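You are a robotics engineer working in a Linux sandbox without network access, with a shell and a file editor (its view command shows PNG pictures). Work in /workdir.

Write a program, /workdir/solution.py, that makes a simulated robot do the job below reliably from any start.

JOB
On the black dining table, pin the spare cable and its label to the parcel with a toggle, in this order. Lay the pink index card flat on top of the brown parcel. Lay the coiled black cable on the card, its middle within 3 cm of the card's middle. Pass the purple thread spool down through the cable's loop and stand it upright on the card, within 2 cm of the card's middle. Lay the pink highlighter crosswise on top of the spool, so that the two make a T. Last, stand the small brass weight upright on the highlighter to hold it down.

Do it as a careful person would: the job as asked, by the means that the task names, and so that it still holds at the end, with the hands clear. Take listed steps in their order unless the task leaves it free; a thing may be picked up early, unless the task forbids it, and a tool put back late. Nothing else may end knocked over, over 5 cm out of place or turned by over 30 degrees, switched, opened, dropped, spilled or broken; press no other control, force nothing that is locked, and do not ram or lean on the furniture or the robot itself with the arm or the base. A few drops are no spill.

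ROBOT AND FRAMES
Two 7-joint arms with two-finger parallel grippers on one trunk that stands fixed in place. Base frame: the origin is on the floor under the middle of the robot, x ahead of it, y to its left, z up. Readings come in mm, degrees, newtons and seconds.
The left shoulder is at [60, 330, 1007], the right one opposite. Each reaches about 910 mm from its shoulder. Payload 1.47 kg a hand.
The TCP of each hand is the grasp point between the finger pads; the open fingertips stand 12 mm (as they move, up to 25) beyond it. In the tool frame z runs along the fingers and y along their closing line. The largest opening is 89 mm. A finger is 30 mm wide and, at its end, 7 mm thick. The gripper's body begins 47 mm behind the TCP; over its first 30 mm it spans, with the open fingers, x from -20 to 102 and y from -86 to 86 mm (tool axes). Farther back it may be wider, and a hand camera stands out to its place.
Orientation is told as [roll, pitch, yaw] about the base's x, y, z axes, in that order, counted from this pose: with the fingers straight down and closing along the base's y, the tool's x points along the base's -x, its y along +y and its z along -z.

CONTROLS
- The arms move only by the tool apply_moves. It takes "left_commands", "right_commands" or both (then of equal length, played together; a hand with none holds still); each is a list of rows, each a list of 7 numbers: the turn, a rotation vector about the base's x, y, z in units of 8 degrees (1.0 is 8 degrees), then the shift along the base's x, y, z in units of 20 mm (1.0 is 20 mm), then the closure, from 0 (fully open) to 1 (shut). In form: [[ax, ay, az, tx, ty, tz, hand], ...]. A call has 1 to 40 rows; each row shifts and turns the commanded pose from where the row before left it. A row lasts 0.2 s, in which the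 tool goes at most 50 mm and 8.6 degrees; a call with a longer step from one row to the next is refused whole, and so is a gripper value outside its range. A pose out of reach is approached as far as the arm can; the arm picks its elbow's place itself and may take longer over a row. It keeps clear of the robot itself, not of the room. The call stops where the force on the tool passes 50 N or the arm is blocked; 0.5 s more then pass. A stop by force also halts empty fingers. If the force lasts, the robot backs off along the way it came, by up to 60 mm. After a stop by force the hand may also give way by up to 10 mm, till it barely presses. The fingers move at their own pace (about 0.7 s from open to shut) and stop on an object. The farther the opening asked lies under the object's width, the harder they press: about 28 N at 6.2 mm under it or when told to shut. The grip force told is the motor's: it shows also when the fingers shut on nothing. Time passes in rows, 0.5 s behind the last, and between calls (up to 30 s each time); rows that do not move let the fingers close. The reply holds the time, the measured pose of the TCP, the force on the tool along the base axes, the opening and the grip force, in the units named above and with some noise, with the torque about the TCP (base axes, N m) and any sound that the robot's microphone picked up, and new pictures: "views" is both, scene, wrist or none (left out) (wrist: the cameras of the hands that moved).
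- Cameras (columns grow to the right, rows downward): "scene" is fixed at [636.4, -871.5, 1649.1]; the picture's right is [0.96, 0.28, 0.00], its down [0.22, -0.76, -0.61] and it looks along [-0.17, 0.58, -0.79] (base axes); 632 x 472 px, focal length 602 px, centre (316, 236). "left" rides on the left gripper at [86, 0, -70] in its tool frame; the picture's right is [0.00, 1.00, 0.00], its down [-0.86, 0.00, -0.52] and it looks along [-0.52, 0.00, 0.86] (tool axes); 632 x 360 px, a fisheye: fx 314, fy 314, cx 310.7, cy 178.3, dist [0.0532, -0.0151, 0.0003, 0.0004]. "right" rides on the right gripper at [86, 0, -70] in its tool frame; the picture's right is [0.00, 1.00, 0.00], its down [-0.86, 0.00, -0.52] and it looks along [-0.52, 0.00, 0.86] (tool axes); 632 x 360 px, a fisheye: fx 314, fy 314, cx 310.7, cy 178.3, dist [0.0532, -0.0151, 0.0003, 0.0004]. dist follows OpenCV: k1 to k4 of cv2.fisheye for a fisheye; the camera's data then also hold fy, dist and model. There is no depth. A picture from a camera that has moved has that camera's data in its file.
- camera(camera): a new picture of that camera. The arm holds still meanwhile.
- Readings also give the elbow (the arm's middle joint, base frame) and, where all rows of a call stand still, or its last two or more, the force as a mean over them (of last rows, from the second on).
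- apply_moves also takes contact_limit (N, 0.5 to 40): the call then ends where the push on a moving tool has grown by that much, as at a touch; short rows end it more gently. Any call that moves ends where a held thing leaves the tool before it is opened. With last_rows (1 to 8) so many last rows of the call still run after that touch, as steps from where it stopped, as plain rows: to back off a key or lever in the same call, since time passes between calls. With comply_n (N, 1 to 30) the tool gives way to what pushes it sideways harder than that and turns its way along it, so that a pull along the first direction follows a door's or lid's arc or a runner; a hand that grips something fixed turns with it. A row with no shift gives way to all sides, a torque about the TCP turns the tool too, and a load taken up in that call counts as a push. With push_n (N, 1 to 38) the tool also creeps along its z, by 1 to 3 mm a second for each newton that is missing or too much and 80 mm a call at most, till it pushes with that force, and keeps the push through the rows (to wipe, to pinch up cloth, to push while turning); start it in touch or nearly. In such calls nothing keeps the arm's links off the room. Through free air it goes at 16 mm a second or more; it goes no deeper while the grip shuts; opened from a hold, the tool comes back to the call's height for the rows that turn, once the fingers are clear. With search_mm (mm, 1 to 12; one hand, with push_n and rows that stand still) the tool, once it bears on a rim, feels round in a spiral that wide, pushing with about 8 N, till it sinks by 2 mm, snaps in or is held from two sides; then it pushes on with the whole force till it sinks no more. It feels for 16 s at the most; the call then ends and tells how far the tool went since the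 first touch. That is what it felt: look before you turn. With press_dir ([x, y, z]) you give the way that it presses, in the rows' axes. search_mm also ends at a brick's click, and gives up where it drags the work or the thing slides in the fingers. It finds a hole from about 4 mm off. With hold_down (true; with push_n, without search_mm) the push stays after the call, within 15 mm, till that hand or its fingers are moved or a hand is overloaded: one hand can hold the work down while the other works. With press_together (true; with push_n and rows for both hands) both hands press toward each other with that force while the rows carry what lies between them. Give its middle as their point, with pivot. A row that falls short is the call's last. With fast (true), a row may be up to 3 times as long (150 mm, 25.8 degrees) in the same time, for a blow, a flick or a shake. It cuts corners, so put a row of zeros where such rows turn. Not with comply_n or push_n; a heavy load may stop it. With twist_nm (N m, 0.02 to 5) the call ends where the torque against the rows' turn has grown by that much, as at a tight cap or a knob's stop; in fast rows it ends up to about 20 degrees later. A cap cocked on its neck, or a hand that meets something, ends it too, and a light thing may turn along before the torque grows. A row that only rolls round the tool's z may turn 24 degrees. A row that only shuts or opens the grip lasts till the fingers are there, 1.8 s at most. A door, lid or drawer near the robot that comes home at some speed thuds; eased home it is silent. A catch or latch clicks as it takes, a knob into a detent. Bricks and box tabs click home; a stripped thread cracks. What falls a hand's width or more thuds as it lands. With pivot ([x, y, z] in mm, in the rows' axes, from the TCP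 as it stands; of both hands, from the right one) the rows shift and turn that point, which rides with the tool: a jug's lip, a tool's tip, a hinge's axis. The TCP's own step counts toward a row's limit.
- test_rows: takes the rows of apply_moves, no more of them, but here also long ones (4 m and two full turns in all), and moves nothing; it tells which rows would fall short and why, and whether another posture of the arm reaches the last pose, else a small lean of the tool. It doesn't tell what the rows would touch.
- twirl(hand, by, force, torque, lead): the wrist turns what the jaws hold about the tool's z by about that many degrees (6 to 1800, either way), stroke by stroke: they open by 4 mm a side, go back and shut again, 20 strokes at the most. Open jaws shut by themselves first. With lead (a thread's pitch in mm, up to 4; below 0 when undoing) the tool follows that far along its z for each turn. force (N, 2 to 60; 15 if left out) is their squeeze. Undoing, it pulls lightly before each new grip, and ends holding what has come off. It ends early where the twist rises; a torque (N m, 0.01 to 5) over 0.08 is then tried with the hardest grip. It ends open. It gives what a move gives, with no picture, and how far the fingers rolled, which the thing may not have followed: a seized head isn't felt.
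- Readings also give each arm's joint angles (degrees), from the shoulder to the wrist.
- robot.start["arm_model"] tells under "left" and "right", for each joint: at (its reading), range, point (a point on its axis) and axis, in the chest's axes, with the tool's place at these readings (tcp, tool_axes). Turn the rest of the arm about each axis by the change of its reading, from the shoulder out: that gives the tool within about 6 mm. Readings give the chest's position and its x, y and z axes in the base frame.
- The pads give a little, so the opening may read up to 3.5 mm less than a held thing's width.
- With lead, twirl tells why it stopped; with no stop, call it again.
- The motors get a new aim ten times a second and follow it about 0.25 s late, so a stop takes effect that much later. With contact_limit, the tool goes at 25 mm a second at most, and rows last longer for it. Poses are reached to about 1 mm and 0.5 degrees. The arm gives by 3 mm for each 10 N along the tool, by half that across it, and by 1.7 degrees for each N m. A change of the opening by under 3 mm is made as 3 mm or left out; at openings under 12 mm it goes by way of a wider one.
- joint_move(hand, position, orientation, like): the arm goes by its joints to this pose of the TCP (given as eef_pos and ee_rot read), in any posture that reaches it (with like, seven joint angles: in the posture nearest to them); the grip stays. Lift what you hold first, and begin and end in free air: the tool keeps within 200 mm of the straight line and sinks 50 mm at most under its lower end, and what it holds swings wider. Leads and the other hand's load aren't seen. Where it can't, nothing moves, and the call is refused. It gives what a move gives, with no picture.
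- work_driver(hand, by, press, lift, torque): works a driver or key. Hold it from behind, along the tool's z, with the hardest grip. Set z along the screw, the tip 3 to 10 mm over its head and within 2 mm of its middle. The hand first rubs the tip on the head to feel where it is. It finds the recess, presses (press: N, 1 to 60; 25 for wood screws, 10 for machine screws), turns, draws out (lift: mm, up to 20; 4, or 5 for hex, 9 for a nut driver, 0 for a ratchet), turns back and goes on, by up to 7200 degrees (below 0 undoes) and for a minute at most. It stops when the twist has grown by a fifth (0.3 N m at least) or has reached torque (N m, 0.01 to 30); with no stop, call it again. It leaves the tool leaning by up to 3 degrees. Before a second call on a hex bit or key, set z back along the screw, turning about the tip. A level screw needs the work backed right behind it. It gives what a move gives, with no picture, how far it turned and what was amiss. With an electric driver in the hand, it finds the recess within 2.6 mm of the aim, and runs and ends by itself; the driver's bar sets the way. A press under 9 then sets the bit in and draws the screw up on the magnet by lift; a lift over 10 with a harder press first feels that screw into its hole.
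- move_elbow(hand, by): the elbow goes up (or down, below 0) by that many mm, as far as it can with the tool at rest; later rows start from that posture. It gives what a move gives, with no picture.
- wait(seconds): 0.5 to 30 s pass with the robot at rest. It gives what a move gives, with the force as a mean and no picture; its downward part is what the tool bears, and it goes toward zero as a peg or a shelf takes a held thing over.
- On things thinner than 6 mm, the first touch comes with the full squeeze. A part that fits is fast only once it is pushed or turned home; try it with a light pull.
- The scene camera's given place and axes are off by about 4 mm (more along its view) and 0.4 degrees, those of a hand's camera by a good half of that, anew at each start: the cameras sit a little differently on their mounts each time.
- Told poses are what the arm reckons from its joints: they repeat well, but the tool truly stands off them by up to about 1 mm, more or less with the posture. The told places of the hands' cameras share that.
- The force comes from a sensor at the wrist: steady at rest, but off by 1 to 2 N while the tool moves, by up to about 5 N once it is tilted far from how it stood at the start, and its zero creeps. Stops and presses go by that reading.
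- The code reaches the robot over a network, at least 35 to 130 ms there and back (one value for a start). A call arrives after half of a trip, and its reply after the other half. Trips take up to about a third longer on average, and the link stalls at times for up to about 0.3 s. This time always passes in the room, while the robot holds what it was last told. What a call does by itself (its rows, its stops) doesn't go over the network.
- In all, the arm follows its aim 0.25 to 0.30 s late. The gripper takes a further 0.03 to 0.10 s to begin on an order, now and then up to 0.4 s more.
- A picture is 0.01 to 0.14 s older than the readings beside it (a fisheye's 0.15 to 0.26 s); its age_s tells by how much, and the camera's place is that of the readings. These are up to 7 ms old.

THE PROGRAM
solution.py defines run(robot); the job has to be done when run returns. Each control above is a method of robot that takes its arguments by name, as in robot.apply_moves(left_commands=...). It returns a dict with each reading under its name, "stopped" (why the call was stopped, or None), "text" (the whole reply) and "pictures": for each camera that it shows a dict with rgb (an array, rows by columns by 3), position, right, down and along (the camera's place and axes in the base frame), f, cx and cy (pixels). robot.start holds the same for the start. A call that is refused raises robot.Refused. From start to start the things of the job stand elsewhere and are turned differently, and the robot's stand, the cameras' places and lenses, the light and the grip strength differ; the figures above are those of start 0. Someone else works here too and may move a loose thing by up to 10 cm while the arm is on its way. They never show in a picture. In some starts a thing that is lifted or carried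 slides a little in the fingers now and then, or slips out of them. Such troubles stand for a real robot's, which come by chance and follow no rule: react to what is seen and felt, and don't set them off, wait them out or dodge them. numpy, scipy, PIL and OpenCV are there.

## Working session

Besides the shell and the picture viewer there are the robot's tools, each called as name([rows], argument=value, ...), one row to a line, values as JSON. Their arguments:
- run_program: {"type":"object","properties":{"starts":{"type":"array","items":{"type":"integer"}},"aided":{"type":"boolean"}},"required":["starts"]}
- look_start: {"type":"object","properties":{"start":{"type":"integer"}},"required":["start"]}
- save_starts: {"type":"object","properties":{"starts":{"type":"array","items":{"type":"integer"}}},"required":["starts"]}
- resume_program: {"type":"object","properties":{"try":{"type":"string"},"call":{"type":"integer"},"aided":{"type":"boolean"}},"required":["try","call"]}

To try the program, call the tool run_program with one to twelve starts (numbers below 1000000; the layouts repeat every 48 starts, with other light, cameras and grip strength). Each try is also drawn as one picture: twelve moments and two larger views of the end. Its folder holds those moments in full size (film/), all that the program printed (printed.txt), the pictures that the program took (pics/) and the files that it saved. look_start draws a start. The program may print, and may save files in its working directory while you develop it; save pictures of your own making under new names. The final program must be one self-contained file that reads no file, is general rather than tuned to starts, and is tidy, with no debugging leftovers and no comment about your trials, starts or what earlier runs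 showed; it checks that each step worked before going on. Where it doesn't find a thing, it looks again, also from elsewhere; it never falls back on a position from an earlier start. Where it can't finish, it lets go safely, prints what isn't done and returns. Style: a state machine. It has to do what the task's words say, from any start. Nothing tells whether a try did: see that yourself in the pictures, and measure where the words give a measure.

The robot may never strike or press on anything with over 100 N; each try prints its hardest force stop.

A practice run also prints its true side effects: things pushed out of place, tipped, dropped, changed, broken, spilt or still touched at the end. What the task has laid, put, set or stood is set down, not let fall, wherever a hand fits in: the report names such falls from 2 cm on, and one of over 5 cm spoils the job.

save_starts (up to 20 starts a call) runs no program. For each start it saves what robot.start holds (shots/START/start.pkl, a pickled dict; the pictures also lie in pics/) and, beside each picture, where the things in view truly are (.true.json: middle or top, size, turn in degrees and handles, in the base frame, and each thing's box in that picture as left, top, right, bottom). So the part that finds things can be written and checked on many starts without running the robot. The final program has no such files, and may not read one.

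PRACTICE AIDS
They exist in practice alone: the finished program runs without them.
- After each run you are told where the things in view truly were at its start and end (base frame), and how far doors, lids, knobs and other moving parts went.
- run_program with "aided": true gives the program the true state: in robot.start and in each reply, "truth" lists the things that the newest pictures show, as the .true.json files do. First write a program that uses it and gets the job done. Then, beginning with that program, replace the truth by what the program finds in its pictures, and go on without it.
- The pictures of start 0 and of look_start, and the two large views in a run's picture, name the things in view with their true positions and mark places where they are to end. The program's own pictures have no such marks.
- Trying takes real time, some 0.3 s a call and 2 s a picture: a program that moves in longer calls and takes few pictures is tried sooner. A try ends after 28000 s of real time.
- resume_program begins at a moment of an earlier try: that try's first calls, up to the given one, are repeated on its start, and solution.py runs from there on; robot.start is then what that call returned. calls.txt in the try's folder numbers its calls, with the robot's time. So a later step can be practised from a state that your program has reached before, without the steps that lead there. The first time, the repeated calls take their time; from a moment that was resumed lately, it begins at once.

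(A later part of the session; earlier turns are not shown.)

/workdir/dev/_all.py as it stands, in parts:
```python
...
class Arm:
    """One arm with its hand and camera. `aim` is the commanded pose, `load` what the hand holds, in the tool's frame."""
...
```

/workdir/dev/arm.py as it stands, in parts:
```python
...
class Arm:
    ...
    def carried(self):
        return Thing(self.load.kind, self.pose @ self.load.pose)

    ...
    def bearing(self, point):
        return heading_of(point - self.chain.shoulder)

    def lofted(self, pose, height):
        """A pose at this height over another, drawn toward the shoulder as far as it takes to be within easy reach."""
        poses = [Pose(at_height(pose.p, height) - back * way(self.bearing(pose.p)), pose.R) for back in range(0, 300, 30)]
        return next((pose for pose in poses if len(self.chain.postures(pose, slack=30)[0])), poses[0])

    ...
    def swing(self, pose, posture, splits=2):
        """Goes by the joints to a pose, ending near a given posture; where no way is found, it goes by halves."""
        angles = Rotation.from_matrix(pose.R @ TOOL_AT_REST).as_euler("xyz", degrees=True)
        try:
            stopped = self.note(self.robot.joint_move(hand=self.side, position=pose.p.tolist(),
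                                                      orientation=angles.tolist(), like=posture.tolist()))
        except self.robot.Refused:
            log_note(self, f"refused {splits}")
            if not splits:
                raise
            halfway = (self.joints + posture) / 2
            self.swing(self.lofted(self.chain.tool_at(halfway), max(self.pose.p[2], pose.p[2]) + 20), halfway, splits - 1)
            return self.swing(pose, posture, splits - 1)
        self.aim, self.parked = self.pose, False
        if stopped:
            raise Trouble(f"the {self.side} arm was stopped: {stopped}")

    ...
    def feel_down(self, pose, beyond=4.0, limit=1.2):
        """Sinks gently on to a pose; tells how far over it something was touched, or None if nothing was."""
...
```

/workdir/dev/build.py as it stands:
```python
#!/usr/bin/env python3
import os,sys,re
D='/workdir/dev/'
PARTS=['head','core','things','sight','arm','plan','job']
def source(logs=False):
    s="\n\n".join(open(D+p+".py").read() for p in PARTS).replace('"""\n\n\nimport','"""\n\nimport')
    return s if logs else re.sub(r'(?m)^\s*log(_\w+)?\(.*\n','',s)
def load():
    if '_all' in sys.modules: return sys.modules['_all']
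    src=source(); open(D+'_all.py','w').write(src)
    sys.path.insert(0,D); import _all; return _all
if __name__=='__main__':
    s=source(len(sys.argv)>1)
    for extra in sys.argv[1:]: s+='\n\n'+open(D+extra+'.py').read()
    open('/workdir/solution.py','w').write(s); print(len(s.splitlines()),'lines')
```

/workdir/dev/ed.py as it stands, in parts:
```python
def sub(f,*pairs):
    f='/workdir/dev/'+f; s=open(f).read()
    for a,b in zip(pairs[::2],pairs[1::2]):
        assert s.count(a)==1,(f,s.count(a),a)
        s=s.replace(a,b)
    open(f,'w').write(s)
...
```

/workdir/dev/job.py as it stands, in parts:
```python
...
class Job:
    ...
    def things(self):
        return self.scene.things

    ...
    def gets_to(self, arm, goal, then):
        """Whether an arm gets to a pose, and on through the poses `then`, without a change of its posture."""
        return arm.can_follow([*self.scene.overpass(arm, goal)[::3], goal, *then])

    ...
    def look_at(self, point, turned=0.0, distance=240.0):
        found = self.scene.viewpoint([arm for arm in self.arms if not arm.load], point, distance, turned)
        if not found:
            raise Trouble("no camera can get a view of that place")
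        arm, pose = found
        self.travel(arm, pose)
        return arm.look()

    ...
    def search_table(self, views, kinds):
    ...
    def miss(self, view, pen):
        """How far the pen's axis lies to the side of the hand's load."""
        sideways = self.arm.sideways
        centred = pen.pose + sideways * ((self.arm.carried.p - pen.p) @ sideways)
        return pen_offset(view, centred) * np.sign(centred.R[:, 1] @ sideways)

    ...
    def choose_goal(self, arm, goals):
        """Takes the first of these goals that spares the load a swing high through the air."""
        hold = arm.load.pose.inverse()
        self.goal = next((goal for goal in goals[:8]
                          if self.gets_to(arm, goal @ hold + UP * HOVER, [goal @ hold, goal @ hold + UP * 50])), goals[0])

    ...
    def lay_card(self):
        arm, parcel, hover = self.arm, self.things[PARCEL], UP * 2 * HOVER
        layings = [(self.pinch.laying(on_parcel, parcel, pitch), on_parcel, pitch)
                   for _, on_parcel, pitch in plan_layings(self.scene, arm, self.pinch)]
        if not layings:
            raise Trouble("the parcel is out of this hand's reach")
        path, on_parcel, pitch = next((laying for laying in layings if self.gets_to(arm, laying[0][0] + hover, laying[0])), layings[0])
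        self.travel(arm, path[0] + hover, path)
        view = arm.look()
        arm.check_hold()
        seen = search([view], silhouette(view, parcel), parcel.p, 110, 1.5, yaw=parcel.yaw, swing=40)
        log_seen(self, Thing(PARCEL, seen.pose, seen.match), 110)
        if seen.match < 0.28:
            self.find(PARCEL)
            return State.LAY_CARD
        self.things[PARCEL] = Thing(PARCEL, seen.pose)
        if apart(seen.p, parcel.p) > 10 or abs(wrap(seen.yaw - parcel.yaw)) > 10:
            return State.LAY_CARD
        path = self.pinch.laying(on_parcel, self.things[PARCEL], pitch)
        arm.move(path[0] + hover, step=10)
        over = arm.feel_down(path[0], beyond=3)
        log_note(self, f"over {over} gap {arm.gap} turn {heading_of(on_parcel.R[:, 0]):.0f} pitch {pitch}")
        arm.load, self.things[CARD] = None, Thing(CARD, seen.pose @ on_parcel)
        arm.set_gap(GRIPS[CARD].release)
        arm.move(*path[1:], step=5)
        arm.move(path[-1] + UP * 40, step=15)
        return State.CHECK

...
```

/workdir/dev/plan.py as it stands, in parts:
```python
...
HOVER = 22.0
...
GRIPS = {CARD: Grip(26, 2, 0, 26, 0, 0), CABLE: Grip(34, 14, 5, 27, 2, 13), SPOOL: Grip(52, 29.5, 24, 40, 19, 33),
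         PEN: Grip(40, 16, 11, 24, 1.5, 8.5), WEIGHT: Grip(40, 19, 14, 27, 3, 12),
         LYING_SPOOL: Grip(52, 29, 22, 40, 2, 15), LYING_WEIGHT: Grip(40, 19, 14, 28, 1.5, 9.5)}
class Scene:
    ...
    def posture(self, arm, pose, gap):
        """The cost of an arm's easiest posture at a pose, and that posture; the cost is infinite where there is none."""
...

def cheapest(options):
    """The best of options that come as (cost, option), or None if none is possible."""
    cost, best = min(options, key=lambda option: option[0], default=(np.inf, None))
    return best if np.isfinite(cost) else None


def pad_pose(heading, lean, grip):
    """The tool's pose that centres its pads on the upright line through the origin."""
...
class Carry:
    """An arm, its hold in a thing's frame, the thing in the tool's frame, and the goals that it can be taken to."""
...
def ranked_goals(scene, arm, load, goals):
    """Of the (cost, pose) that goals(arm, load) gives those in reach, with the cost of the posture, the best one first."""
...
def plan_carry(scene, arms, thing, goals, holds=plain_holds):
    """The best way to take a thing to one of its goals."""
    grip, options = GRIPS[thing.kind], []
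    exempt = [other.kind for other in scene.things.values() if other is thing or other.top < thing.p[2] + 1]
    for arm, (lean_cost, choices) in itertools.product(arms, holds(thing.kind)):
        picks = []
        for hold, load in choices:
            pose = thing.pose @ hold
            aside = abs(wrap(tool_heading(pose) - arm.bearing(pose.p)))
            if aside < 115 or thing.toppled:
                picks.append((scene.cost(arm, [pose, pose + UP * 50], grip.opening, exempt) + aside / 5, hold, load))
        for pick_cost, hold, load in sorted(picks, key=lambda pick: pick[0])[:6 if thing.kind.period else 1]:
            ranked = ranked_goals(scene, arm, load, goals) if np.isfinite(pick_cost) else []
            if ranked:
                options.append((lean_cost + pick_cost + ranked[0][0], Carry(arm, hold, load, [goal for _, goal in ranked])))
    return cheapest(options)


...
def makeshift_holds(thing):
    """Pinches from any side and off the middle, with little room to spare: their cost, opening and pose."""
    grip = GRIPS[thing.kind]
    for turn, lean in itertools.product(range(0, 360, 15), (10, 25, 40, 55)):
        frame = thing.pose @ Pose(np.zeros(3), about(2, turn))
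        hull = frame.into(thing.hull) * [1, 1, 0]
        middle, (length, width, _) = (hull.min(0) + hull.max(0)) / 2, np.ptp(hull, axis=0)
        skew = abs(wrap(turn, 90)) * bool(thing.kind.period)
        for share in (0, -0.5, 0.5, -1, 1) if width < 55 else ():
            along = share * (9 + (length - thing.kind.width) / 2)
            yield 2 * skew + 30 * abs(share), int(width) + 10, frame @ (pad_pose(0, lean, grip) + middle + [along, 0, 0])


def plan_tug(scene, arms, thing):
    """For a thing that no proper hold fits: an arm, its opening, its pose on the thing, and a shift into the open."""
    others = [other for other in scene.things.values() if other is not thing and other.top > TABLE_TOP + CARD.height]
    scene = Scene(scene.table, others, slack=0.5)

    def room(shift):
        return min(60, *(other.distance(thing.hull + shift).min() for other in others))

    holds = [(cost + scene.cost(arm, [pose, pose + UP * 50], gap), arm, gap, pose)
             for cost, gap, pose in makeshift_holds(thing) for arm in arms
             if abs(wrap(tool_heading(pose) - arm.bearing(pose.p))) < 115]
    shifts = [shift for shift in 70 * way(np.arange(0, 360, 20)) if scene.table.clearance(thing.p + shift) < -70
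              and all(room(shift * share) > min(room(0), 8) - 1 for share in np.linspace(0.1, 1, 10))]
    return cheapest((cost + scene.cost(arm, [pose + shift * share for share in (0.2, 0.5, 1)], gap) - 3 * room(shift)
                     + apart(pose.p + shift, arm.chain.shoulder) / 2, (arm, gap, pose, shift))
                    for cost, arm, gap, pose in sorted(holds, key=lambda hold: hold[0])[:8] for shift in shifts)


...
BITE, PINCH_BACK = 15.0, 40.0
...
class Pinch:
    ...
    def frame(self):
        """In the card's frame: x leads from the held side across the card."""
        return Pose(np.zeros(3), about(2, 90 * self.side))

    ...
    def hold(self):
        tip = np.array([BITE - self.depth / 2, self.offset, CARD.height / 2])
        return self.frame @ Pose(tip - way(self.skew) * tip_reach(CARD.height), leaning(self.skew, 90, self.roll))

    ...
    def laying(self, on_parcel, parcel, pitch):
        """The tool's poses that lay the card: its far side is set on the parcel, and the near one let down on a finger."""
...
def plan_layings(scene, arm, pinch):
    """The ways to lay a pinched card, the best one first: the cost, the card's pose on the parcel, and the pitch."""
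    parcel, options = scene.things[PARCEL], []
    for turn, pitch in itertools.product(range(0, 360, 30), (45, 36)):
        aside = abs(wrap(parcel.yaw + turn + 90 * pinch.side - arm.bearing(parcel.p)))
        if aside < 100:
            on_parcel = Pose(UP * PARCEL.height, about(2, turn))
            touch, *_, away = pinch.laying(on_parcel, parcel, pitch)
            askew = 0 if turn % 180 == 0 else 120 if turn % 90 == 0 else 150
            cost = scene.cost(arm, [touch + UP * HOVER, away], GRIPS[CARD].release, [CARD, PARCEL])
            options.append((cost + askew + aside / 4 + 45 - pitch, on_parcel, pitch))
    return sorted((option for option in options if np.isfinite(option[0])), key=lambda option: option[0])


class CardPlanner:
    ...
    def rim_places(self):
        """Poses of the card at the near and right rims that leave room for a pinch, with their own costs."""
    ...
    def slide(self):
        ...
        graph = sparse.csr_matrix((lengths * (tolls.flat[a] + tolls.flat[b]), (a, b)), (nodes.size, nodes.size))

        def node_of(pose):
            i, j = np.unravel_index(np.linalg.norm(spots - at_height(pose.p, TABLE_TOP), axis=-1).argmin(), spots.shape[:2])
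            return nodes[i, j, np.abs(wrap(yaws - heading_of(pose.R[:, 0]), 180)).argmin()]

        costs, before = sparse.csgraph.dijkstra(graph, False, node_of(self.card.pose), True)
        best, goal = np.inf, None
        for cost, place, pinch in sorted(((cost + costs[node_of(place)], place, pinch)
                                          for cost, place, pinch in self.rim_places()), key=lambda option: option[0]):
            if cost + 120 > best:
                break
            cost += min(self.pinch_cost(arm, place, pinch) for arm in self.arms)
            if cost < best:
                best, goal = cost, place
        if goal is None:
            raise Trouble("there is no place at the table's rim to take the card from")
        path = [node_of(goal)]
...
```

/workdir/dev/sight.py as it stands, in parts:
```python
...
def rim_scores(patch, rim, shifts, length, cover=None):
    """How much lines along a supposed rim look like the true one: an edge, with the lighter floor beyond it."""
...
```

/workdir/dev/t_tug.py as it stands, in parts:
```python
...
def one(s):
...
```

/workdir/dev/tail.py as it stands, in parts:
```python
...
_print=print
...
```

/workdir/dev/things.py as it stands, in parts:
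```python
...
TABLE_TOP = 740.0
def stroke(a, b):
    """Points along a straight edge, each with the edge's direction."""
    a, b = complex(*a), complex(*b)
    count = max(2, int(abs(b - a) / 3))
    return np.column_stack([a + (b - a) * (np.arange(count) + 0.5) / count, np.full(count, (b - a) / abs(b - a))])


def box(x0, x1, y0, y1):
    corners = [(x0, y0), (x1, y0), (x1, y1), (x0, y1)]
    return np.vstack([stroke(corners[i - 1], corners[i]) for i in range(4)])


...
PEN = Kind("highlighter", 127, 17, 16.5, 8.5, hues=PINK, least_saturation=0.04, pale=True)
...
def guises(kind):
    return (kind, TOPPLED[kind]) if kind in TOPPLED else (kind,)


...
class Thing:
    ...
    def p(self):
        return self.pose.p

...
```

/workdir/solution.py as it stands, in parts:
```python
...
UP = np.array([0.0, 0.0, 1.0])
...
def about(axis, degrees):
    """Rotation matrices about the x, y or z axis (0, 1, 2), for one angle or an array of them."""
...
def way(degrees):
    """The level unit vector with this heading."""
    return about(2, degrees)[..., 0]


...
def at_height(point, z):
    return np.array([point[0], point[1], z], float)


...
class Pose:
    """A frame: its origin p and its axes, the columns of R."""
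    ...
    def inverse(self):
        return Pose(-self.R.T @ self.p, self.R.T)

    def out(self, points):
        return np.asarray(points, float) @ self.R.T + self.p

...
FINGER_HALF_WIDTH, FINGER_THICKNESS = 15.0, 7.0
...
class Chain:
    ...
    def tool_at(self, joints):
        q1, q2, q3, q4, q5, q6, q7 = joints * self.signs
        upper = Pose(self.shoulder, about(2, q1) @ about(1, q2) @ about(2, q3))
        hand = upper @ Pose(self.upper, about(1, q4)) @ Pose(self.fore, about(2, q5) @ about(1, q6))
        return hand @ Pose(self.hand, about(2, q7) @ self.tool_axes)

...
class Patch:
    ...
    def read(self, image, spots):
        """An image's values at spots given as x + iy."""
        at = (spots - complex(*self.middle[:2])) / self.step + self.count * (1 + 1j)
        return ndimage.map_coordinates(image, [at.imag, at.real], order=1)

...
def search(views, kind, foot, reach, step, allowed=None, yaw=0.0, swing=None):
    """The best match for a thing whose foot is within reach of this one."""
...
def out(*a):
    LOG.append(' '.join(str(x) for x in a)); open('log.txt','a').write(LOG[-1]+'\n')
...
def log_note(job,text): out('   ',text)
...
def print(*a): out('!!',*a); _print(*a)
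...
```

```bash
cd /workdir; sed -n 36,46p runs/041_start125/calls.txt | cut -c1-260; sed -n 56,64p runs/038_start117/calls.txt | cut -c1-260; cat dev/xlib.py | head -40; cat dev/x2.py | head -60
```

```text
36 57.1 s apply_moves
37 58.3 s apply_moves
38 59.4 s wait
39 59.4 s camera
40 60.4 s apply_moves
41 64.1 s apply_moves
42 65.9 s apply_moves
43 67.3 s apply_moves
44 68.9 s wait
45 70.4 s wait
46 70.9 s test_rows
56 100.7 s apply_moves
57 101.9 s apply_moves
58 103.1 s wait
59 103.2 s camera
60 104.2 s apply_moves
61 108.0 s apply_moves
62 109.8 s apply_moves
63 111.3 s apply_moves
64 112.9 s wait
def fake_table(near,right,ang=2.0):
    T=Table.__new__(Table); f=Pose([near,0,740],about(2,ang))
    T.rims=[Pose(f.p,about(2,ang+180)),Pose(f.out([70,right-2.4,0]),about(2,ang+270)),Pose(f.out([70,right+895,0]),about(2,ang+90))]
    T.front=Pose(f.out([0,right+446,0]),f.R); return T
def true_thing(k):
    t=TRUTH[k]; return standing(k,at_height(true_p(k),t['foot_top_z'][0]),t['yaw'])
def resumed(robot,start):
    import pickle,json
    robot=Spy(robot); job=Job(robot); job.scene=Scene(fake_table(*pickle.load(open('/workdir/dev/tables.pkl','rb'))[start%48]))
    for t in json.load(open('/workdir/shots/%d/pics/000_scene.true.json'%(start%48)))['things']:
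        if t['name'] in NAMES: TRUTH[NAMES[t['name']]]=t
    robot.camera(camera='scene')
    for k in TRUTH: job.things[k]=true_thing(k)
    for a in job.arms: a.parked=abs(a.pose.p[0]-330)<5 and abs(a.pose.p[2]-1060)<5; a.closure=float(1-a.gap/89)
    return job
def rel(k,ref):
    d=true_thing(ref).pose.into(true_thing(k).p); return '%s in %s: %s yaw %.0f tilt %s foot %s'%(k.name,ref.name,np.round(d[:2]),wrap(TRUTH[k]['yaw']-TRUTH[ref]['yaw'],180),TRUTH[k]['tilt'],TRUTH[k]['foot_top_z'])
def run(robot):
    job=resumed(robot,0); arm=job.arms[1]; r=job.robot; arm.closure=1-14/89; job.arm=arm
    arm.load=Thing(WEIGHT,pad_pose(0,31,GRIPS[WEIGHT]).inverse()); s=arm.sideways; base=arm.aim
    arm.move(base+UP*2); v=arm.look(); pen=job.things[PEN]
    line=arm.carried.p@s+job.miss(v,pen)+0.0; out('line',line-(base@arm.load.pose).p@s)
    base=base+s*(line-(base@arm.load.pose).p@s)
    seq=[0,.3,0,.3,.6,.3,0,-.3,-.6,-.3,0,0]
    for name in ('plain','same side','same side one call','high'):
        res=[]
        for d in seq:
            rest=base+s*d; here=Pose(at_height(arm.aim.p,base.p[2]),arm.aim.R)
            if name=='plain': arm.move(rest+UP*1.8)
            if name=='same side': arm.move(here+UP*2.5); arm.move(rest+UP*2.5+s*-2.5); arm.move(rest+UP*2.5,step=.8)
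            if name=='same side one call': arm.move(here+UP*3,here+UP*3,rest+UP*3+s*2.5,rest+UP*3+s*2.5,rest+UP*3,step=1.5)
            if name=='high': arm.move(here+UP*3,rest+UP*6,step=3)
            air=arm.carried.p@s-line
            o=arm.feel_down(rest,beyond=2.5); a=arm.carried.p@s-line
            res.append((d,a-d,air-d))
            if len(res) in (5,9):
                v=arm.look(); out('   ',name,'off %.2f miss %.2f pen at %.2f tilt'%(arm.carried.p@s-line,job.miss(v,pen),arm.carried.p@s-line+job.miss(v,pen)),TRUTH[PEN]['tilt'])
        e=np.array(res); out(name,'land',np.round(e[:,1],2).tolist(),'sd %.2f'%e[:,1].std(),'air',np.round(e[:,2],1).tolist())
    arm.move(arm.aim+UP*3); v=arm.look(); out('free pen at %.2f'%(arm.carried.p@s-line+job.miss(v,pen)))
```

```bash
cd /workdir; cat > dev/x5.py <<'E'
def run(robot):
    arm=Arm(robot,'right'); arm.closure=1-40/89
    def show(t,o): _print(t,o['clock'],o['right_eef_pos'],o['right_ee_rot'],o['right_ft_force'],o['right_joint angles'],o['right_elbow'],(o.get('stopped') or '')[:40])
    show('start',robot.start)
    shift=np.array([430-494,-335+332,0.])*1.095; turn=-15*1.25; n=10
    row=[0,0,turn/n/8,shift[0]/n/20,shift[1]/n/20,0,arm.closure]; z=[0]*6+[arm.closure]
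    o=robot.apply_moves(right_commands=[z]*4+[row]*n,push_n=8,press_dir=[0,0,-1]); show('all',o); _print(o['text'])
E
python3 dev/build.py tail x5
```

```text
1844 lines
```

resume_program(try="runs/041_start125", call=41)

```text
start 125: the program ran to its end; ended at 66 s after 1 calls; force stops 1, the hardest at 50 N; side effects: none; picture: runs/043_start125/film.png
truly, at the start (base frame, mm): index card middle [489.0, -334.0, 741.0], turned -13.0 degrees; small parcel middle [600.0, -171.0, 757.0], turned -168.0 degrees; coiled cable middle [827.0, 316.0, 747.0], turned -90.0 degrees; thread spool middle [563.0, -16.0, 760.0], turned 3.0 degrees; highlighter middle [454.0, 8.0, 748.0], turned -139.0 degrees; brass weight middle [732.0, 76.0, 753.0], turned 106.0 degrees
truly, at the end (base frame, mm): index card middle [489.0, -334.0, 741.0], turned -13.0 degrees; small parcel middle [600.0, -171.0, 757.0], turned -168.0 degrees; coiled cable middle [827.0, 316.0, 747.0], turned -90.0 degrees; thread spool middle [563.0, -16.0, 760.0], turned 3.0 degrees; highlighter middle [454.0, 8.0, 748.0], turned -139.0 degrees; brass weight middle [732.0, 76.0, 753.0], turned 106.0 degrees
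truly, parts that move: reading lamp head turns from -50 (shut) to 0 (open) degrees: 0 at the start, 0 to 0 on the way, 0 at the end; reading lamp switch slides from 0 (shut) to 4 (open) mm: -0 at the start, -0 to -0 on the way, -0 at the end
start 64.1 [505.0, -330.6, 768.2] [0.0, 8.0, -173.1] [0.0, 0.0, 0.9] [-3.5, 13.6, 3.1, 141.3, 1.1, 17.2, -8.4] [180.1, -334.2, 1278.8] stopped in row 16 (right hand): the forc
all 65.9 [504.8, -331.0, 768.2] [0.1, 8.1, -173.7] [-0.7, -0.1, 2.3] [-3.1, 13.6, 2.7, 141.4, 0.8, 16.9, -7.6] [179.8, -334.2, 1280.1] stopped in row 6 (right hand): the force
clock: 65.9
left_eef_pos: [331.5, 445.6, 1060.9]
left_ee_rot: [0.3, 31.0, 179.9]
left_ft_force: [0.0, -0.6, 0.1]
left_wrist_torque: [0.12, -0.01, 0.04]
left_finger_gap: 88.7
left_grasp_force: 0.0
left_joint angles: [-14.5, -63.6, -13.8, 156.6, 0.0, 57.7, -24.1]
left_elbow: [-175.1, 282.0, 1183.1]
right_eef_pos: [504.8, -331.0, 768.2]
right_ee_rot: [0.1, 8.1, -173.7]
right_ft_force: [-0.7, -0.1, 2.3]
right_wrist_torque: [0.0, 0.05, 0.03]
right_finger_gap: 40.0
right_grasp_force: 0.1
right_joint angles: [-3.1, 13.6, 2.7, 141.4, 0.8, 16.9, -7.6]
right_elbow: [179.8, -334.2, 1280.1]
right joints allow a turn about the tool's z of: [230.0, -210.0]
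chest position: [-0.0, -0.0, 1007.0]
chest axes: [[1.0, 0.0, 0.0], [0.0, 1.0, 0.0], [0.0, 0.0, 1.0]]
stops so far: 1, the hardest at 50 N
stopped in row 6 (right hand): the force on the tool passed its limit at 50 N (the readings are from after the stop); the commanded pose is now the measured one
```

```bash
cd /workdir; cat > dev/x5.py <<'E'
def run(robot):
    arm=Arm(robot,'right'); arm.closure=1-40/89
    def show(t,o): _print(t,o['clock'],o['right_eef_pos'],o['right_ee_rot'],o['right_ft_force'],o['right_joint angles'],(o.get('stopped') or '')[:60])
    show('start',robot.start)
    shift=np.array([430-494,-335+332,0.])*1.095; turn=-15*1.25; n=10
    row=[0,0,turn/n/8,shift[0]/n/20,shift[1]/n/20,0,arm.closure]; z=[0]*6+[arm.closure]
    o=robot.apply_moves(right_commands=[z]*4,push_n=8,press_dir=[0,0,-1]); show('4',o)
    for i in range(4):
        o=robot.apply_moves(right_commands=[row],push_n=8,press_dir=[0,0,-1]); show('row',o)
    o=robot.apply_moves(right_commands=[row]*3,push_n=8,press_dir=[0,0,-1]); show('rows',o)
E
python3 dev/build.py tail x5
```

```text
1847 lines
```

resume_program(try="runs/041_start125", call=41)

```text
start 125: the program ran to its end; ended at 70 s after 6 calls; force stops 0; side effects: card is still touched; picture: runs/044_start125/film.png
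truly, at the start (base frame, mm): index card middle [489.0, -334.0, 741.0], turned -13.0 degrees; small parcel middle [600.0, -171.0, 757.0], turned -168.0 degrees; coiled cable middle [827.0, 316.0, 747.0], turned -90.0 degrees; thread spool middle [563.0, -16.0, 760.0], turned 3.0 degrees; highlighter middle [454.0, 8.0, 748.0], turned -139.0 degrees; brass weight middle [732.0, 76.0, 753.0], turned 106.0 degrees
truly, at the end (base frame, mm): index card middle [448.0, -333.0, 741.0], turned -21.0 degrees; small parcel middle [600.0, -171.0, 757.0], turned -168.0 degrees; coiled cable middle [827.0, 316.0, 747.0], turned -90.0 degrees; thread spool middle [563.0, -16.0, 760.0], turned 3.0 degrees; highlighter middle [454.0, 8.0, 748.0], turned -139.0 degrees; brass weight middle [732.0, 76.0, 753.0], turned 106.0 degrees
start 64.1 [505.0, -330.6, 768.2] [0.0, 8.0, -173.1] [0.0, 0.0, 0.9] [-3.5, 13.6, 3.1, 141.3, 1.1, 17.2, -8.4] stopped in row 16 (right hand): the force on the tool change
4 65.5 [505.2, -330.6, 767.8] [0.0, 7.9, -173.2] [-3.1, -0.1, 8.4] [-3.5, 13.8, 3.1, 141.1, 1.0, 17.3, -8.3] 
row 66.3 [501.4, -331.4, 767.9] [0.0, 8.4, -174.7] [2.3, 0.7, 5.5] [-2.9, 13.1, 2.5, 142.3, 0.9, 16.2, -6.6] 
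row 67.2 [495.4, -331.7, 767.9] [0.3, 8.5, -176.6] [2.6, -0.2, 7.9] [-1.9, 12.3, 1.5, 143.7, 0.0, 15.6, -3.7] 
row 68.0 [488.3, -331.8, 768.1] [0.1, 8.5, -178.5] [2.9, -0.6, 7.1] [-1.4, 11.3, 1.0, 145.2, 0.0, 15.0, -1.9] 
row 68.8 [481.5, -332.7, 768.1] [0.1, 8.6, 179.5] [3.0, 0.1, 7.1] [-0.5, 10.4, 0.1, 146.7, -0.7, 14.3, 0.8] 
rows 70.0 [460.2, -333.2, 768.3] [0.1, 9.0, 174.1] [3.0, 0.4, 7.2] [1.8, 7.4, -2.3, 151.3, -2.9, 12.4, 8.3]
```

```bash
cd /workdir; cat > dev/x5.py <<'E'
def run(robot):
    arm=Arm(robot,'right'); arm.closure=1-40/89
    def show(t,o): _print(t,o['clock'],o['right_eef_pos'],o['right_ee_rot'],o['right_ft_force'],o['right_joint angles'],(o.get('stopped') or '')[:60])
    shift=np.array([430-494,-335+332,0.])*1.095; turn=-15*1.25; n=10
    row=[0,0,turn/n/8,shift[0]/n/20,shift[1]/n/20,0,arm.closure]; z=[0]*6+[arm.closure]
    o=robot.apply_moves(right_commands=[z]*4,push_n=8,press_dir=[0,0,-1]); show('4',o)
    o=robot.apply_moves(right_commands=[row]*10,push_n=8,press_dir=[0,0,-1]); show('rows',o)
    o=robot.apply_moves(right_commands=[[0,0,0,0,0,.5,arm.closure]]*2); show('up',o)
E
python3 dev/build.py tail x5; sed -n 1,60p runs/032_start21/solution.py >/dev/null; awk '/^def run\(robot\)/{c++} c>=3' runs/032_start21/solution.py; cat runs/03[12]_start21/log.txt | cut -c1-200
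```

```text
1845 lines
def run(robot):
    robot=Spy(robot); arm=Arm(robot,'right'); arm.closure=1-40/89; base=arm.pose+UP*-7; opt=dict(push_n=8.0, press_dir=[0,0,-1])
    n=Counter(); fs={}
    for i in range(180):
        v='ABC'[i//2%3]; a,b=(base,base+[-25,0,0]) if i%2==0 else (base+[-25,0,0],base)
        arm.move(a+UP*4,step=8); over=arm.feel_down(a,limit=2); s0=None
        if v=='A':
            s0=arm.play(*[arm.aim]*5,**opt); z=arm.pose.p[2]
            s=arm.play(Pose(at_height(b.p,arm.aim.p[2]),b.R),step=6,**opt)
        if v=='B':
            s=arm.play(*[arm.aim]*4,Pose(at_height(b.p,arm.aim.p[2]),b.R),step=6,**opt)
        if v=='C':
            s0=arm.play(*[arm.aim]*5,hold_down=True,**opt)
            s=arm.play(Pose(at_height(b.p,arm.aim.p[2]),b.R),step=6,**opt)
        r=robot.wait(seconds=.5); fs.setdefault(v,[]).append(r['right_ft_force'][2])
        if s or s0: out(i,v,over,s0,s); n[v]+=1
        arm.play(arm.aim+UP*10,step=10)
    out(n,{k:np.round(np.percentile(f,[0,50,100]),1) for k,f in fs.items()})
      stop: stopped in row 2 (right hand): the force on the tool passed its limit at 50 N (the readings are from after the stop); the commanded pose is now the measured one
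0 A 0.0 None stopped in row 2 (right hand): the force on the tool passed its limit at 50 N (the readings are from after the stop); the commanded pose is now the measured one
Counter({'A': 1}) {'A': array([0.1, 7.6, 9.8]), 'B': array([ 5.6,  7.6, 10.3]), 'C': array([6.1, 7.6, 8.9])}
```

resume_program(try="runs/041_start125", call=41)

```text
start 125: the program ran to its end; ended at 69 s after 3 calls; force stops 0; side effects: none; picture: runs/045_start125/film.png
truly, at the start (base frame, mm): index card middle [489.0, -334.0, 741.0], turned -13.0 degrees; small parcel middle [600.0, -171.0, 757.0], turned -168.0 degrees; coiled cable middle [827.0, 316.0, 747.0], turned -90.0 degrees; thread spool middle [563.0, -16.0, 760.0], turned 3.0 degrees; highlighter middle [454.0, 8.0, 748.0], turned -139.0 degrees; brass weight middle [732.0, 76.0, 753.0], turned 106.0 degrees
truly, at the end (base frame, mm): index card middle [430.0, -333.0, 741.0], turned -25.0 degrees; small parcel middle [600.0, -171.0, 757.0], turned -168.0 degrees; coiled cable middle [827.0, 316.0, 747.0], turned -90.0 degrees; thread spool middle [563.0, -16.0, 760.0], turned 3.0 degrees; highlighter middle [454.0, 8.0, 748.0], turned -139.0 degrees; brass weight middle [732.0, 76.0, 753.0], turned 106.0 degrees
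4 65.5 [505.2, -330.6, 767.8] [0.0, 7.9, -173.2] [-3.1, -0.1, 8.4] [-3.5, 13.8, 3.1, 141.1, 1.0, 17.3, -8.3] 
rows 68.1 [439.3, -334.0, 767.9] [0.0, 8.7, 168.2] [2.8, 0.1, 7.1] [3.8, 4.6, -4.5, 155.0, -6.0, 12.0, 16.8] 
up 69.2 [434.6, -334.2, 783.0] [0.1, 8.3, 168.2] [0.1, 0.3, 0.2] [3.8, 0.7, -4.5, 155.6, -6.1, 15.7, 16.8]
```

```bash
cd /workdir; cat > dev/x5.py <<'E'
def run(robot):
    arm=Arm(robot,'right'); arm.closure=1-40/89; base=arm.pose
    def show(t,o): _print(t,o['clock'],o['right_eef_pos'],o['right_ft_force'],(o.get('stopped') or '')[:60])
    shift=np.array([430-494,-335+332,0.])*1.095; turn=-15*1.25; n=10
    row=[0,0,turn/n/8,shift[0]/n/20,shift[1]/n/20,0,arm.closure]; z=[0]*6+[arm.closure]
    o=robot.apply_moves(right_commands=[z]*5+[row]*3,push_n=7.5,press_dir=[0,0,-1]); show('all',o)
E
python3 dev/build.py tail x5
```

```text
1843 lines
```

resume_program(try="runs/041_start125", call=41)

```text
start 125: the program ran to its end; ended at 66 s after 1 calls; force stops 0; side effects: card is still touched; picture: runs/046_start125/film.png
truly, at the start (base frame, mm): index card middle [489.0, -334.0, 741.0], turned -13.0 degrees; small parcel middle [600.0, -171.0, 757.0], turned -168.0 degrees; coiled cable middle [827.0, 316.0, 747.0], turned -90.0 degrees; thread spool middle [563.0, -16.0, 760.0], turned 3.0 degrees; highlighter middle [454.0, 8.0, 748.0], turned -139.0 degrees; brass weight middle [732.0, 76.0, 753.0], turned 106.0 degrees
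truly, at the end (base frame, mm): index card middle [476.0, -334.0, 741.0], turned -15.0 degrees; small parcel middle [600.0, -171.0, 757.0], turned -168.0 degrees; coiled cable middle [827.0, 316.0, 747.0], turned -90.0 degrees; thread spool middle [563.0, -16.0, 760.0], turned 3.0 degrees; highlighter middle [454.0, 8.0, 748.0], turned -139.0 degrees; brass weight middle [732.0, 76.0, 753.0], turned 106.0 degrees
all 66.3 [487.2, -332.3, 768.2] [2.5, 0.7, 6.1]
```

```bash
cd /workdir; cat > dev/x5.py <<'E'
def run(robot):
    arm=Arm(robot,'right'); arm.closure=1-40/89; base=arm.pose
    def show(t,o): _print(t,o['clock'],o['right_eef_pos'],o['right_ft_force'],(o.get('stopped') or '')[:160])
    shift=np.array([430-494,-335+332,0.])*1.095; turn=-15*1.25; n=10
    row=[0,0,turn/n/8,shift[0]/n/20,shift[1]/n/20,0,arm.closure]; z=[0]*6+[arm.closure]
    o=robot.apply_moves(right_commands=[z]*4+[row]*n,push_n=8,press_dir=[0,0,-1],contact_limit=20); show('all',o)
E
python3 dev/build.py tail x5
```

```text
1843 lines
```

resume_program(try="runs/041_start125", call=41)

```text
start 125: the program ran to its end; ended at 66 s after 1 calls; force stops 1, the hardest at 50 N; side effects: card is still touched; picture: runs/047_start125/film.png
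truly, at the start (base frame, mm): index card middle [489.0, -334.0, 741.0], turned -13.0 degrees; small parcel middle [600.0, -171.0, 757.0], turned -168.0 degrees; coiled cable middle [827.0, 316.0, 747.0], turned -90.0 degrees; thread spool middle [563.0, -16.0, 760.0], turned 3.0 degrees; highlighter middle [454.0, 8.0, 748.0], turned -139.0 degrees; brass weight middle [732.0, 76.0, 753.0], turned 106.0 degrees
truly, at the end (base frame, mm): index card middle [489.0, -334.0, 741.0], turned -13.0 degrees; small parcel middle [600.0, -171.0, 757.0], turned -168.0 degrees; coiled cable middle [827.0, 316.0, 747.0], turned -90.0 degrees; thread spool middle [563.0, -16.0, 760.0], turned 3.0 degrees; highlighter middle [454.0, 8.0, 748.0], turned -139.0 degrees; brass weight middle [732.0, 76.0, 753.0], turned 106.0 degrees
all 65.9 [504.5, -330.7, 768.3] [0.0, 0.1, 0.5] stopped in row 6 (right hand): the force on the tool passed its limit at 50 N (the readings are from after the stop); the commanded pose is now the measured one
```

```bash
cd /workdir; python3 dev/build.py; awk 'length>120{print NR": "length": "$0}' solution.py; python3 - <<'E'
import ast,re,collections
src=open('/workdir/solution.py').read(); t=ast.parse(src)
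names=collections.Counter(re.findall(r'[A-Za-z_]\w*',src))
print([n for n,c in names.items() if c==1 and re.search(r'(def |class |^|, |self\.)'+n+r'\b\s*(\(|=|,|:)',src,re.M) and re.search(r'(def %s\b|class %s\b|^%s\b|self\.%s\b)'%(n,n,n,n),src,re.M)])
for f in ast.walk(t):
    if isinstance(f,ast.FunctionDef):
        st={n.id for n in ast.walk(f) if isinstance(n,ast.Name) and isinstance(n.ctx,ast.Store)}|{a.arg for a in f.args.args}
        ld={n.id for n in ast.walk(f) if isinstance(n,ast.Name) and isinstance(n.ctx,ast.Load)}
        if st-ld-{'_','self'}: print(f.name,st-ld-{'_','self'})
E
grep -n "#" solution.py | cut -c1-150
```

```text
1748 lines
250: 121:                     edges=np.vstack([box(-9, 9, -9.5, 9.5), stroke((11, 3.5), (18, 3.5)), stroke((11, -3.5), (18, -3.5)),
410: 124:         return (patch.read(image, points + complex(spot[0] + change[0], spot[1] + change[1])) / directions ** 2).real.mean()
471: 122:     """The spool or the weight, seen from above near where it is thought to be: a disc yellower than what is around it."""
519: 122:         both = ndimage.gaussian_filter1d(rim_scores(patch, right, shifts, 220) + rim_scores(patch, left, -shifts, 220), 1)
555: 121:     """One arm with its hand and camera. `aim` is the commanded pose, `load` what the hand holds, in the tool's frame."""
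588: 122:         poses = [Pose(at_height(pose.p, height) - back * way(self.bearing(pose.p)), pose.R) for back in range(0, 300, 30)]
645: 122:             self.swing(self.lofted(self.chain.tool_at(halfway), max(self.pose.p[2], pose.p[2]) + 20), halfway, splits - 1)
686: 121:         """Sets the load down a hair's breadth beside where it hangs. The joints stick, so this may take several hops."""
773: 121:         """The cost of an arm's easiest posture at a pose, and that posture; the cost is infinite where there is none."""
792: 125:         """How far these points have to rise to pass over what is near them, and over any small thing that is moved there."""
886: 123:     """Of the (cost, pose) that goals(arm, load) gives those in reach, with the cost of the posture, the best one first."""
890: 128:         options.append((cost + max(scene.posture(arm, at, GRIPS[load.kind].release)[0] for at in (pose, pose + UP * 40)), goal))
908: 124:                 options.append((lean_cost + pick_cost + ranked[0][0], Carry(arm, hold, load, [goal for _, goal in ranked])))
928: 121:             yield 2 * skew + 30 * abs(share), int(width) + 10, frame @ (pad_pose(0, lean, grip) + middle + [along, 0, 0])
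1004: 123:         """The tool's poses that lay the card: its far side is set on the parcel, and the near one let down on a finger."""
1011: 129:         lowest = 2.5 + FINGER_THICKNESS * np.cos(slope) + (BITE + FINGER_HALF_WIDTH * abs(np.radians(self.skew))) * np.sin(slope)
1014: 123:         arc = [touch + (frame.out([x - np.sqrt(self.depth ** 2 - z ** 2), 0, z]) - resting) for x, z in zip(feet, heights)]
1108: 124:             i, j = np.unravel_index(np.linalg.norm(spots - at_height(pose.p, TABLE_TOP), axis=-1).argmin(), spots.shape[:2])
1125: 126:         poses = [Pose(spots[i, j], about(2, yaws[k])) for i, j, k in zip(*np.unravel_index(path, nodes.shape))][1:-1] + [goal]
1297: 122:         """How far around a thing to search: a long one that was moved along itself still matches in part where it was."""
1312: 127:         finds = [search([view], guise, foot, reach, 1.5, allowed) for foot, reach, allowed in places for guise in guises(kind)]
1339: 128:                 self.search_table([self.look_at(spot, 30 * attempt, 330) for spot in self.scene.table.front.out(spots)], [kind])
1387: 125:         """The thing to handle next: one that lies wrongly on the pile, one that has to be moved first, or the wanted one."""
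1430: 122:                           if self.gets_to(arm, goal @ hold + UP * HOVER, [goal @ hold, goal @ hold + UP * 50])), goals[0])
1544: 135:         path, on_parcel, pitch = next((laying for laying in layings if self.gets_to(arm, laying[0][0] + hover, laying[0])), layings[0])
1636: 126:                 self.goal += arm.sideways * ((arm.carried.p - self.goal.p) @ arm.sideways + self.miss(view, self.things[PEN]))
['__matmul__', '__add__', 'survey', 'locate', 'slide_card', 'pinch_card', 'lay_card', 'grasp', 'tug', 'balance', 'check', 'recover', 'give_up', 'retreat']
lay_card {'over'}
20:# ---------------------------------------------------------------- geometry
94:# ---------------------------------------------------------------- the robot
183:# ---------------------------------------------------------------- the things
305:# ---------------------------------------------------------------- pictures
486:    before, after = (View(view.data, OPEN) for view in (before, after))  # nothing between the fingers is masked
544:# ---------------------------------------------------------------- moving an arm
617:        # The commanded pose is not told, but long moves end all around it.
676:        # What is dragged follows a turn only while it slides, so a short way is made longer by going to and fro.
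681:        if self.play(clear, step=10):  # lifting off may be felt as a loss of what the fingers were pressing on
726:# ---------------------------------------------------------------- planning
755:        self.slack = slack  # by how much an arm stays short of being fully stretched
969:# ---------------------------------------------------------------- planning for the card
1157:# ---------------------------------------------------------------- the job
1185:        self.done = []              # the things that have been seen to be in their places, in order
1186:        self.errand = CARD          # the thing that is being handled
1187:        self.to_move = []           # things that have to go to a free place before all else, the last one first
1188:        self.card_path = []         # where the card is going to be slid
1222:    # Getting about
1254:    # Looking
1290:            allowed = self.vacancy(kind) if kind is PEN and not known.raised else None  # the marker looks much like it
1373:    # Where things belong
1450:    # The states
1499:        # The card lags a little behind the fingers.
1607:            self.to_move += [kind, self.done[-1]]  # the pile is taken down until a hand fits in beside it
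1648:            # The pads centre the pen, so what it seems to be off is the camera's error.
```

```bash
cd /workdir/dev; cat ed.py; python3 - <<'E'
from ed import *
sub('things.py','''                    edges=np.vstack([box(-9, 9, -9.5, 9.5), stroke((11, 3.5), (18, 3.5)), stroke((11, -3.5), (18, -3.5)),
                                     stroke((18, -3), (18, 3))]))''','''                    edges=np.vstack([box(-9, 9, -9.5, 9.5), stroke((11, 3.5), (18, 3.5)),
                                     stroke((11, -3.5), (18, -3.5)), stroke((18, -3), (18, 3))]))''')
sub('sight.py','''        return (patch.read(image, points + complex(spot[0] + change[0], spot[1] + change[1])) / directions ** 2).real.mean()''',
'''        return (patch.read(image, points + complex(*(spot[:2] + change[:2]))) / directions ** 2).real.mean()''')
sub('sight.py','''"""The spool or the weight, seen from above near where it is thought to be: a disc yellower than what is around it."""''',
'''"""The spool or the weight from above, near where it is thought to be: a disc yellower than what is around it."""''')
sub('sight.py','''        both = ndimage.gaussian_filter1d(rim_scores(patch, right, shifts, 220) + rim_scores(patch, left, -shifts, 220), 1)
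        self.rims = [rim + right.R[:, 0] * shifts[both.argmax()] for rim in (near, right, left)]''',
'''        both = rim_scores(patch, right, shifts, 220) + rim_scores(patch, left, -shifts, 220)
        aside = right.R[:, 0] * shifts[ndimage.gaussian_filter1d(both, 1).argmax()]
        self.rims = [rim + aside for rim in (near, right, left)]''')
sub('arm.py','''"""One arm with its hand and camera. `aim` is the commanded pose, `load` what the hand holds, in the tool's frame."""''',
'''"""One arm with its hand and camera. `aim` is the commanded pose, `load` what it holds, in the tool's frame."""''')
sub('arm.py','''        poses = [Pose(at_height(pose.p, height) - back * way(self.bearing(pose.p)), pose.R) for back in range(0, 300, 30)]''',
'''        outward = way(self.bearing(pose.p))
        poses = [Pose(at_height(pose.p, height) - back * outward, pose.R) for back in range(0, 300, 30)]''')
sub('arm.py','''            halfway = (self.joints + posture) / 2
            self.swing(self.lofted(self.chain.tool_at(halfway), max(self.pose.p[2], pose.p[2]) + 20), halfway, splits - 1)''',
'''            halfway, height = (self.joints + posture) / 2, max(self.pose.p[2], pose.p[2]) + 20
            self.swing(self.lofted(self.chain.tool_at(halfway), height), halfway, splits - 1)''')
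sub('arm.py','''"""Sets the load down a hair's breadth beside where it hangs. The joints stick, so this may take several hops."""''',
'''"""Sets the load down a hair's breadth beside where it hangs. The joints stick, so this may take some hops."""''')
sub('plan.py','''"""The cost of an arm's easiest posture at a pose, and that posture; the cost is infinite where there is none."""''',
'''"""The cost of an arm's easiest posture at a pose, infinite where there is none, and that posture."""''')
sub('plan.py','''"""How far these points have to rise to pass over what is near them, and over any small thing that is moved there."""''',
'''"""How far points have to rise to pass over what is near them, and over any small thing that is moved there."""''')
sub('plan.py','''    """Of the (cost, pose) that goals(arm, load) gives those in reach, with the cost of the posture, the best one first."""
    options = []
    for cost, goal in goals(arm, load):
        pose = goal @ load.pose.inverse()
        options.append((cost + max(scene.posture(arm, at, GRIPS[load.kind].release)[0] for at in (pose, pose + UP * 40)), goal))
    return sorted((option for option in options if np.isfinite(option[0])), key=lambda option: option[0])''',
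'''    """The (cost, pose) that goals(arm, load) gives, with the cost of the arm's posture added, the best one first."""
    options, gap = [], GRIPS[load.kind].release
    for cost, goal in goals(arm, load):
        pose = goal @ load.pose.inverse()
        options.append((cost + max(scene.posture(arm, at, gap)[0] for at in (pose, pose + UP * 40)), goal))
    return ranked(options)''')
sub('plan.py','''def cheapest(options):
    """The best of options that come as (cost, option), or None if none is possible."""
    cost, best = min(options, key=lambda option: option[0], default=(np.inf, None))
    return best if np.isfinite(cost) else None''','''def ranked(options):
    """Of options that begin with their cost those that are possible, the best one first."""
    return sorted((option for option in options if np.isfinite(option[0])), key=lambda option: option[0])


def cheapest(options):
    """The best of options that come as (cost, option), or None if none is possible."""
    return next((option for _, option in ranked(options)), None)''')
sub('plan.py','''        for pick_cost, hold, load in sorted(picks, key=lambda pick: pick[0])[:6 if thing.kind.period else 1]:
            ranked = ranked_goals(scene, arm, load, goals) if np.isfinite(pick_cost) else []
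            if ranked:
                options.append((lean_cost + pick_cost + ranked[0][0], Carry(arm, hold, load, [goal for _, goal in ranked])))''',
'''        for pick_cost, hold, load in ranked(picks)[:6 if thing.kind.period else 1]:
            places = ranked_goals(scene, arm, load, goals)
            if places:
                carry = Carry(arm, hold, load, [goal for _, goal in places])
                options.append((lean_cost + pick_cost + places[0][0], carry))''')
sub('plan.py','''            along = share * (9 + (length - thing.kind.width) / 2)
            yield 2 * skew + 30 * abs(share), int(width) + 10, frame @ (pad_pose(0, lean, grip) + middle + [along, 0, 0])''',
'''            spot = middle + [share * (9 + (length - thing.kind.width) / 2), 0, 0]
            yield 2 * skew + 30 * abs(share), int(width) + 10, frame @ (pad_pose(0, lean, grip) + spot)''')
sub('plan.py','''in sorted(holds, key=lambda hold: hold[0])[:8] for''','''in ranked(holds)[:8] for''')
sub('plan.py','''"""The tool's poses that lay the card: its far side is set on the parcel, and the near one let down on a finger."""''',
'''"""The tool's poses that lay the card: its far side is set on the parcel, the near one sinks on a finger."""''')
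sub('plan.py','''        lowest = 2.5 + FINGER_THICKNESS * np.cos(slope) + (BITE + FINGER_HALF_WIDTH * abs(np.radians(self.skew))) * np.sin(slope)
        heights = np.linspace(resting[2] - frame.p[2], lowest, 4)[1:]
        feet = (foot, foot, self.depth / 2)
        arc = [touch + (frame.out([x - np.sqrt(self.depth ** 2 - z ** 2), 0, z]) - resting) for x, z in zip(feet, heights)]''',
'''        under = BITE + FINGER_HALF_WIDTH * abs(np.radians(self.skew))
        lowest = 2.5 + FINGER_THICKNESS * np.cos(slope) + under * np.sin(slope)
        heights = np.linspace(resting[2] - frame.p[2], lowest, 4)[1:]
        arc = [touch + (frame.out([x - np.sqrt(self.depth ** 2 - z ** 2), 0, z]) - resting)
               for x, z in zip((foot, foot, self.depth / 2), heights)]''')
sub('plan.py','''            options.append((cost + askew + aside / 4 + 45 - pitch, on_parcel, pitch))
    return sorted((option for option in options if np.isfinite(option[0])), key=lambda option: option[0])''',
'''            options.append((cost + askew + aside / 4 + 45 - pitch, on_parcel, pitch))
    return ranked(options)''')
sub('plan.py','''            i, j = np.unravel_index(np.linalg.norm(spots - at_height(pose.p, TABLE_TOP), axis=-1).argmin(), spots.shape[:2])''',
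'''            i, j = np.unravel_index(np.linalg.norm(spots - pose.p, axis=-1).argmin(), spots.shape[:2])''')
sub('plan.py','''        for cost, place, pinch in sorted(((cost + costs[node_of(place)], place, pinch)
                                          for cost, place, pinch in self.rim_places()), key=lambda option: option[0]):''',
'''        for cost, place, pinch in ranked((cost + costs[node_of(place)], place, pinch)
                                         for cost, place, pinch in self.rim_places()):''')
sub('plan.py','''        poses = [Pose(spots[i, j], about(2, yaws[k])) for i, j, k in zip(*np.unravel_index(path, nodes.shape))][1:-1] + [goal]''',
'''        cells = list(zip(*np.unravel_index(path, nodes.shape)))
        poses = [Pose(spots[i, j], about(2, yaws[k])) for i, j, k in cells[1:-1]] + [goal]''')
sub('job.py','''"""How far around a thing to search: a long one that was moved along itself still matches in part where it was."""''',
'''"""How far around a thing to search: a long one that is moved along itself still matches in its old place."""''')
sub('job.py','''        finds = [search([view], guise, foot, reach, 1.5, allowed) for foot, reach, allowed in places for guise in guises(kind)]''',
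'''        finds = [search([view], guise, foot, reach, 1.5, allowed)
                 for foot, reach, allowed in places for guise in guises(kind)]''')
sub('job.py','''                self.search_table([self.look_at(spot, 30 * attempt, 330) for spot in self.scene.table.front.out(spots)], [kind])''',
'''                views = [self.look_at(spot, 30 * attempt, 330) for spot in self.scene.table.front.out(spots)]
                self.search_table(views, [kind])''')
sub('job.py','''"""The thing to handle next: one that lies wrongly on the pile, one that has to be moved first, or the wanted one."""''',
'''"""The thing to handle next: one that lies wrongly on the pile, one to be moved first, or the wanted one."""''')
sub('job.py','''        hold = arm.load.pose.inverse()
        self.goal = next((goal for goal in goals[:8]
                          if self.gets_to(arm, goal @ hold + UP * HOVER, [goal @ hold, goal @ hold + UP * 50])), goals[0])''',
'''        poses = [(goal, goal @ arm.load.pose.inverse()) for goal in goals[:8]]
        self.goal = next((goal for goal, pose in poses if self.gets_to(arm, pose + UP * HOVER, [pose, pose + UP * 50])),
                         goals[0])''')
sub('job.py','''        path, on_parcel, pitch = next((laying for laying in layings if self.gets_to(arm, laying[0][0] + hover, laying[0])), layings[0])''',
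'''        direct = ((path, *rest) for path, *rest in layings if self.gets_to(arm, path[0] + hover, path))
        path, on_parcel, pitch = next(direct, layings[0])''')
sub('job.py','''        over = arm.feel_down(path[0], beyond=3)
        log_note(self, f"over {over} gap''','''        arm.feel_down(path[0], beyond=3)
        log_note(self, f"over {arm.pose.p[2] - path[0].p[2]:.1f} gap''')
sub('job.py','''                self.goal += arm.sideways * ((arm.carried.p - self.goal.p) @ arm.sideways + self.miss(view, self.things[PEN]))''',
'''                pen_axis = arm.carried.p @ arm.sideways + self.miss(view, self.things[PEN])
                self.goal += arm.sideways * (pen_axis - self.goal.p @ arm.sideways)''')
E
cd ..; python3 dev/build.py; awk 'length>120{print NR": "length": "$0}' solution.py; cd dev; python3 t_plan3.py 2 3 13 19 23 24 25 28 39 43; python3 t_tug.py 2>&1 | tail -5
```

```text
def sub(f,*pairs):
    f='/workdir/dev/'+f; s=open(f).read()
    for a,b in zip(pairs[::2],pairs[1::2]):
        assert s.count(a)==1,(f,s.count(a),a)
        s=s.replace(a,b)
    open(f,'w').write(s)
def between(f,a,b,new):
    f='/workdir/dev/'+f; s=open(f).read(); i=s.index(a); j=s.index(b,i+1) if b else len(s)
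    open(f,'w').write(s[:i]+new+s[j:])
1761 lines
2 3s  >139/0r |r s0 o0 p45 T0 c66| cab:l31/112 spo:l31/71 hig:l20/80 wei:l31/42
3 5s  >146/0r >104/15r |r s3 o-43 p45 T0 c32| cab:l31/53 spo:r52/71 hig:r52/213 wei:r52/inf
13 4s  EARLY wei:r42RELAY/18 >31/30r |r s3 o-43 p45 T0 c23| cab:l31/169 spo:r31/36 hig:r31/106 wei:r31/196
19 3s  >146/-45r |r s0 o0 p45 T0 c34| cab:r31/71 spo:r31/110 hig:r31/204 wei:r31/inf
23 6s  EARLY spo:l31RELAY/13 >32/15r >180/30r |r s1 o-43 p45 T0 c44| cab:l31/74 spo:l31/36 hig:l31/147 wei:l31/inf
24 6s  >100/-30r >214/-15r >41/0r |r s1 o-43 p45 T0 c32| cab:l31/224 spo:r31/117 hig:r31/143 wei:r31/118
25 3s  >93/30r |r s1 o-43 p45 T0 c30| cab:l31/106 spo:r31/77 hig:l31/136 wei:l31/69
28 4s  EARLY wei:l31RELAY/20 >142/-60r |r s2 o18 p45 T0 c35| cab:l52/124 spo:r31/33 hig:r31/46 wei:r31/inf
39 3s  >28/-15r |r s2 o18 p45 T0 c57| cab:l31/91 spo:r31/59 hig:l31/217 wei:r31RELAY/41 wei:l31/123
43 3s  >161/-30r |r s0 o18 p45 T0 c28| cab:l31/84 spo:l31/107 hig:r31/inf wei:r31/107
('weight on its side', 0, 'tug>tug>tug>') 3
('weight on its side', 1, 'NONE') 12
('weight on its side', 1, 'carry') 11
('weight on its side', 1, 'tug>carry') 24
('weight on its side', 1, 'tug>tug>carry') 1
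```

```bash
cd /workdir; python3 dev/build.py; python3 -c "import ast;ast.parse(open('solution.py').read())"; grep -c "log" solution.py; grep -n "log" solution.py | head; cp solution.py dev/final_v1.py
```

```text
1761 lines
2
488:    near, wide = (np.log(Patch([view], knob.p + UP * KNOB.level, reach, 0.25).rgb.sum(-1) + 20)
499:    light = np.log(patch.rgb[..., 0] + 20)
```

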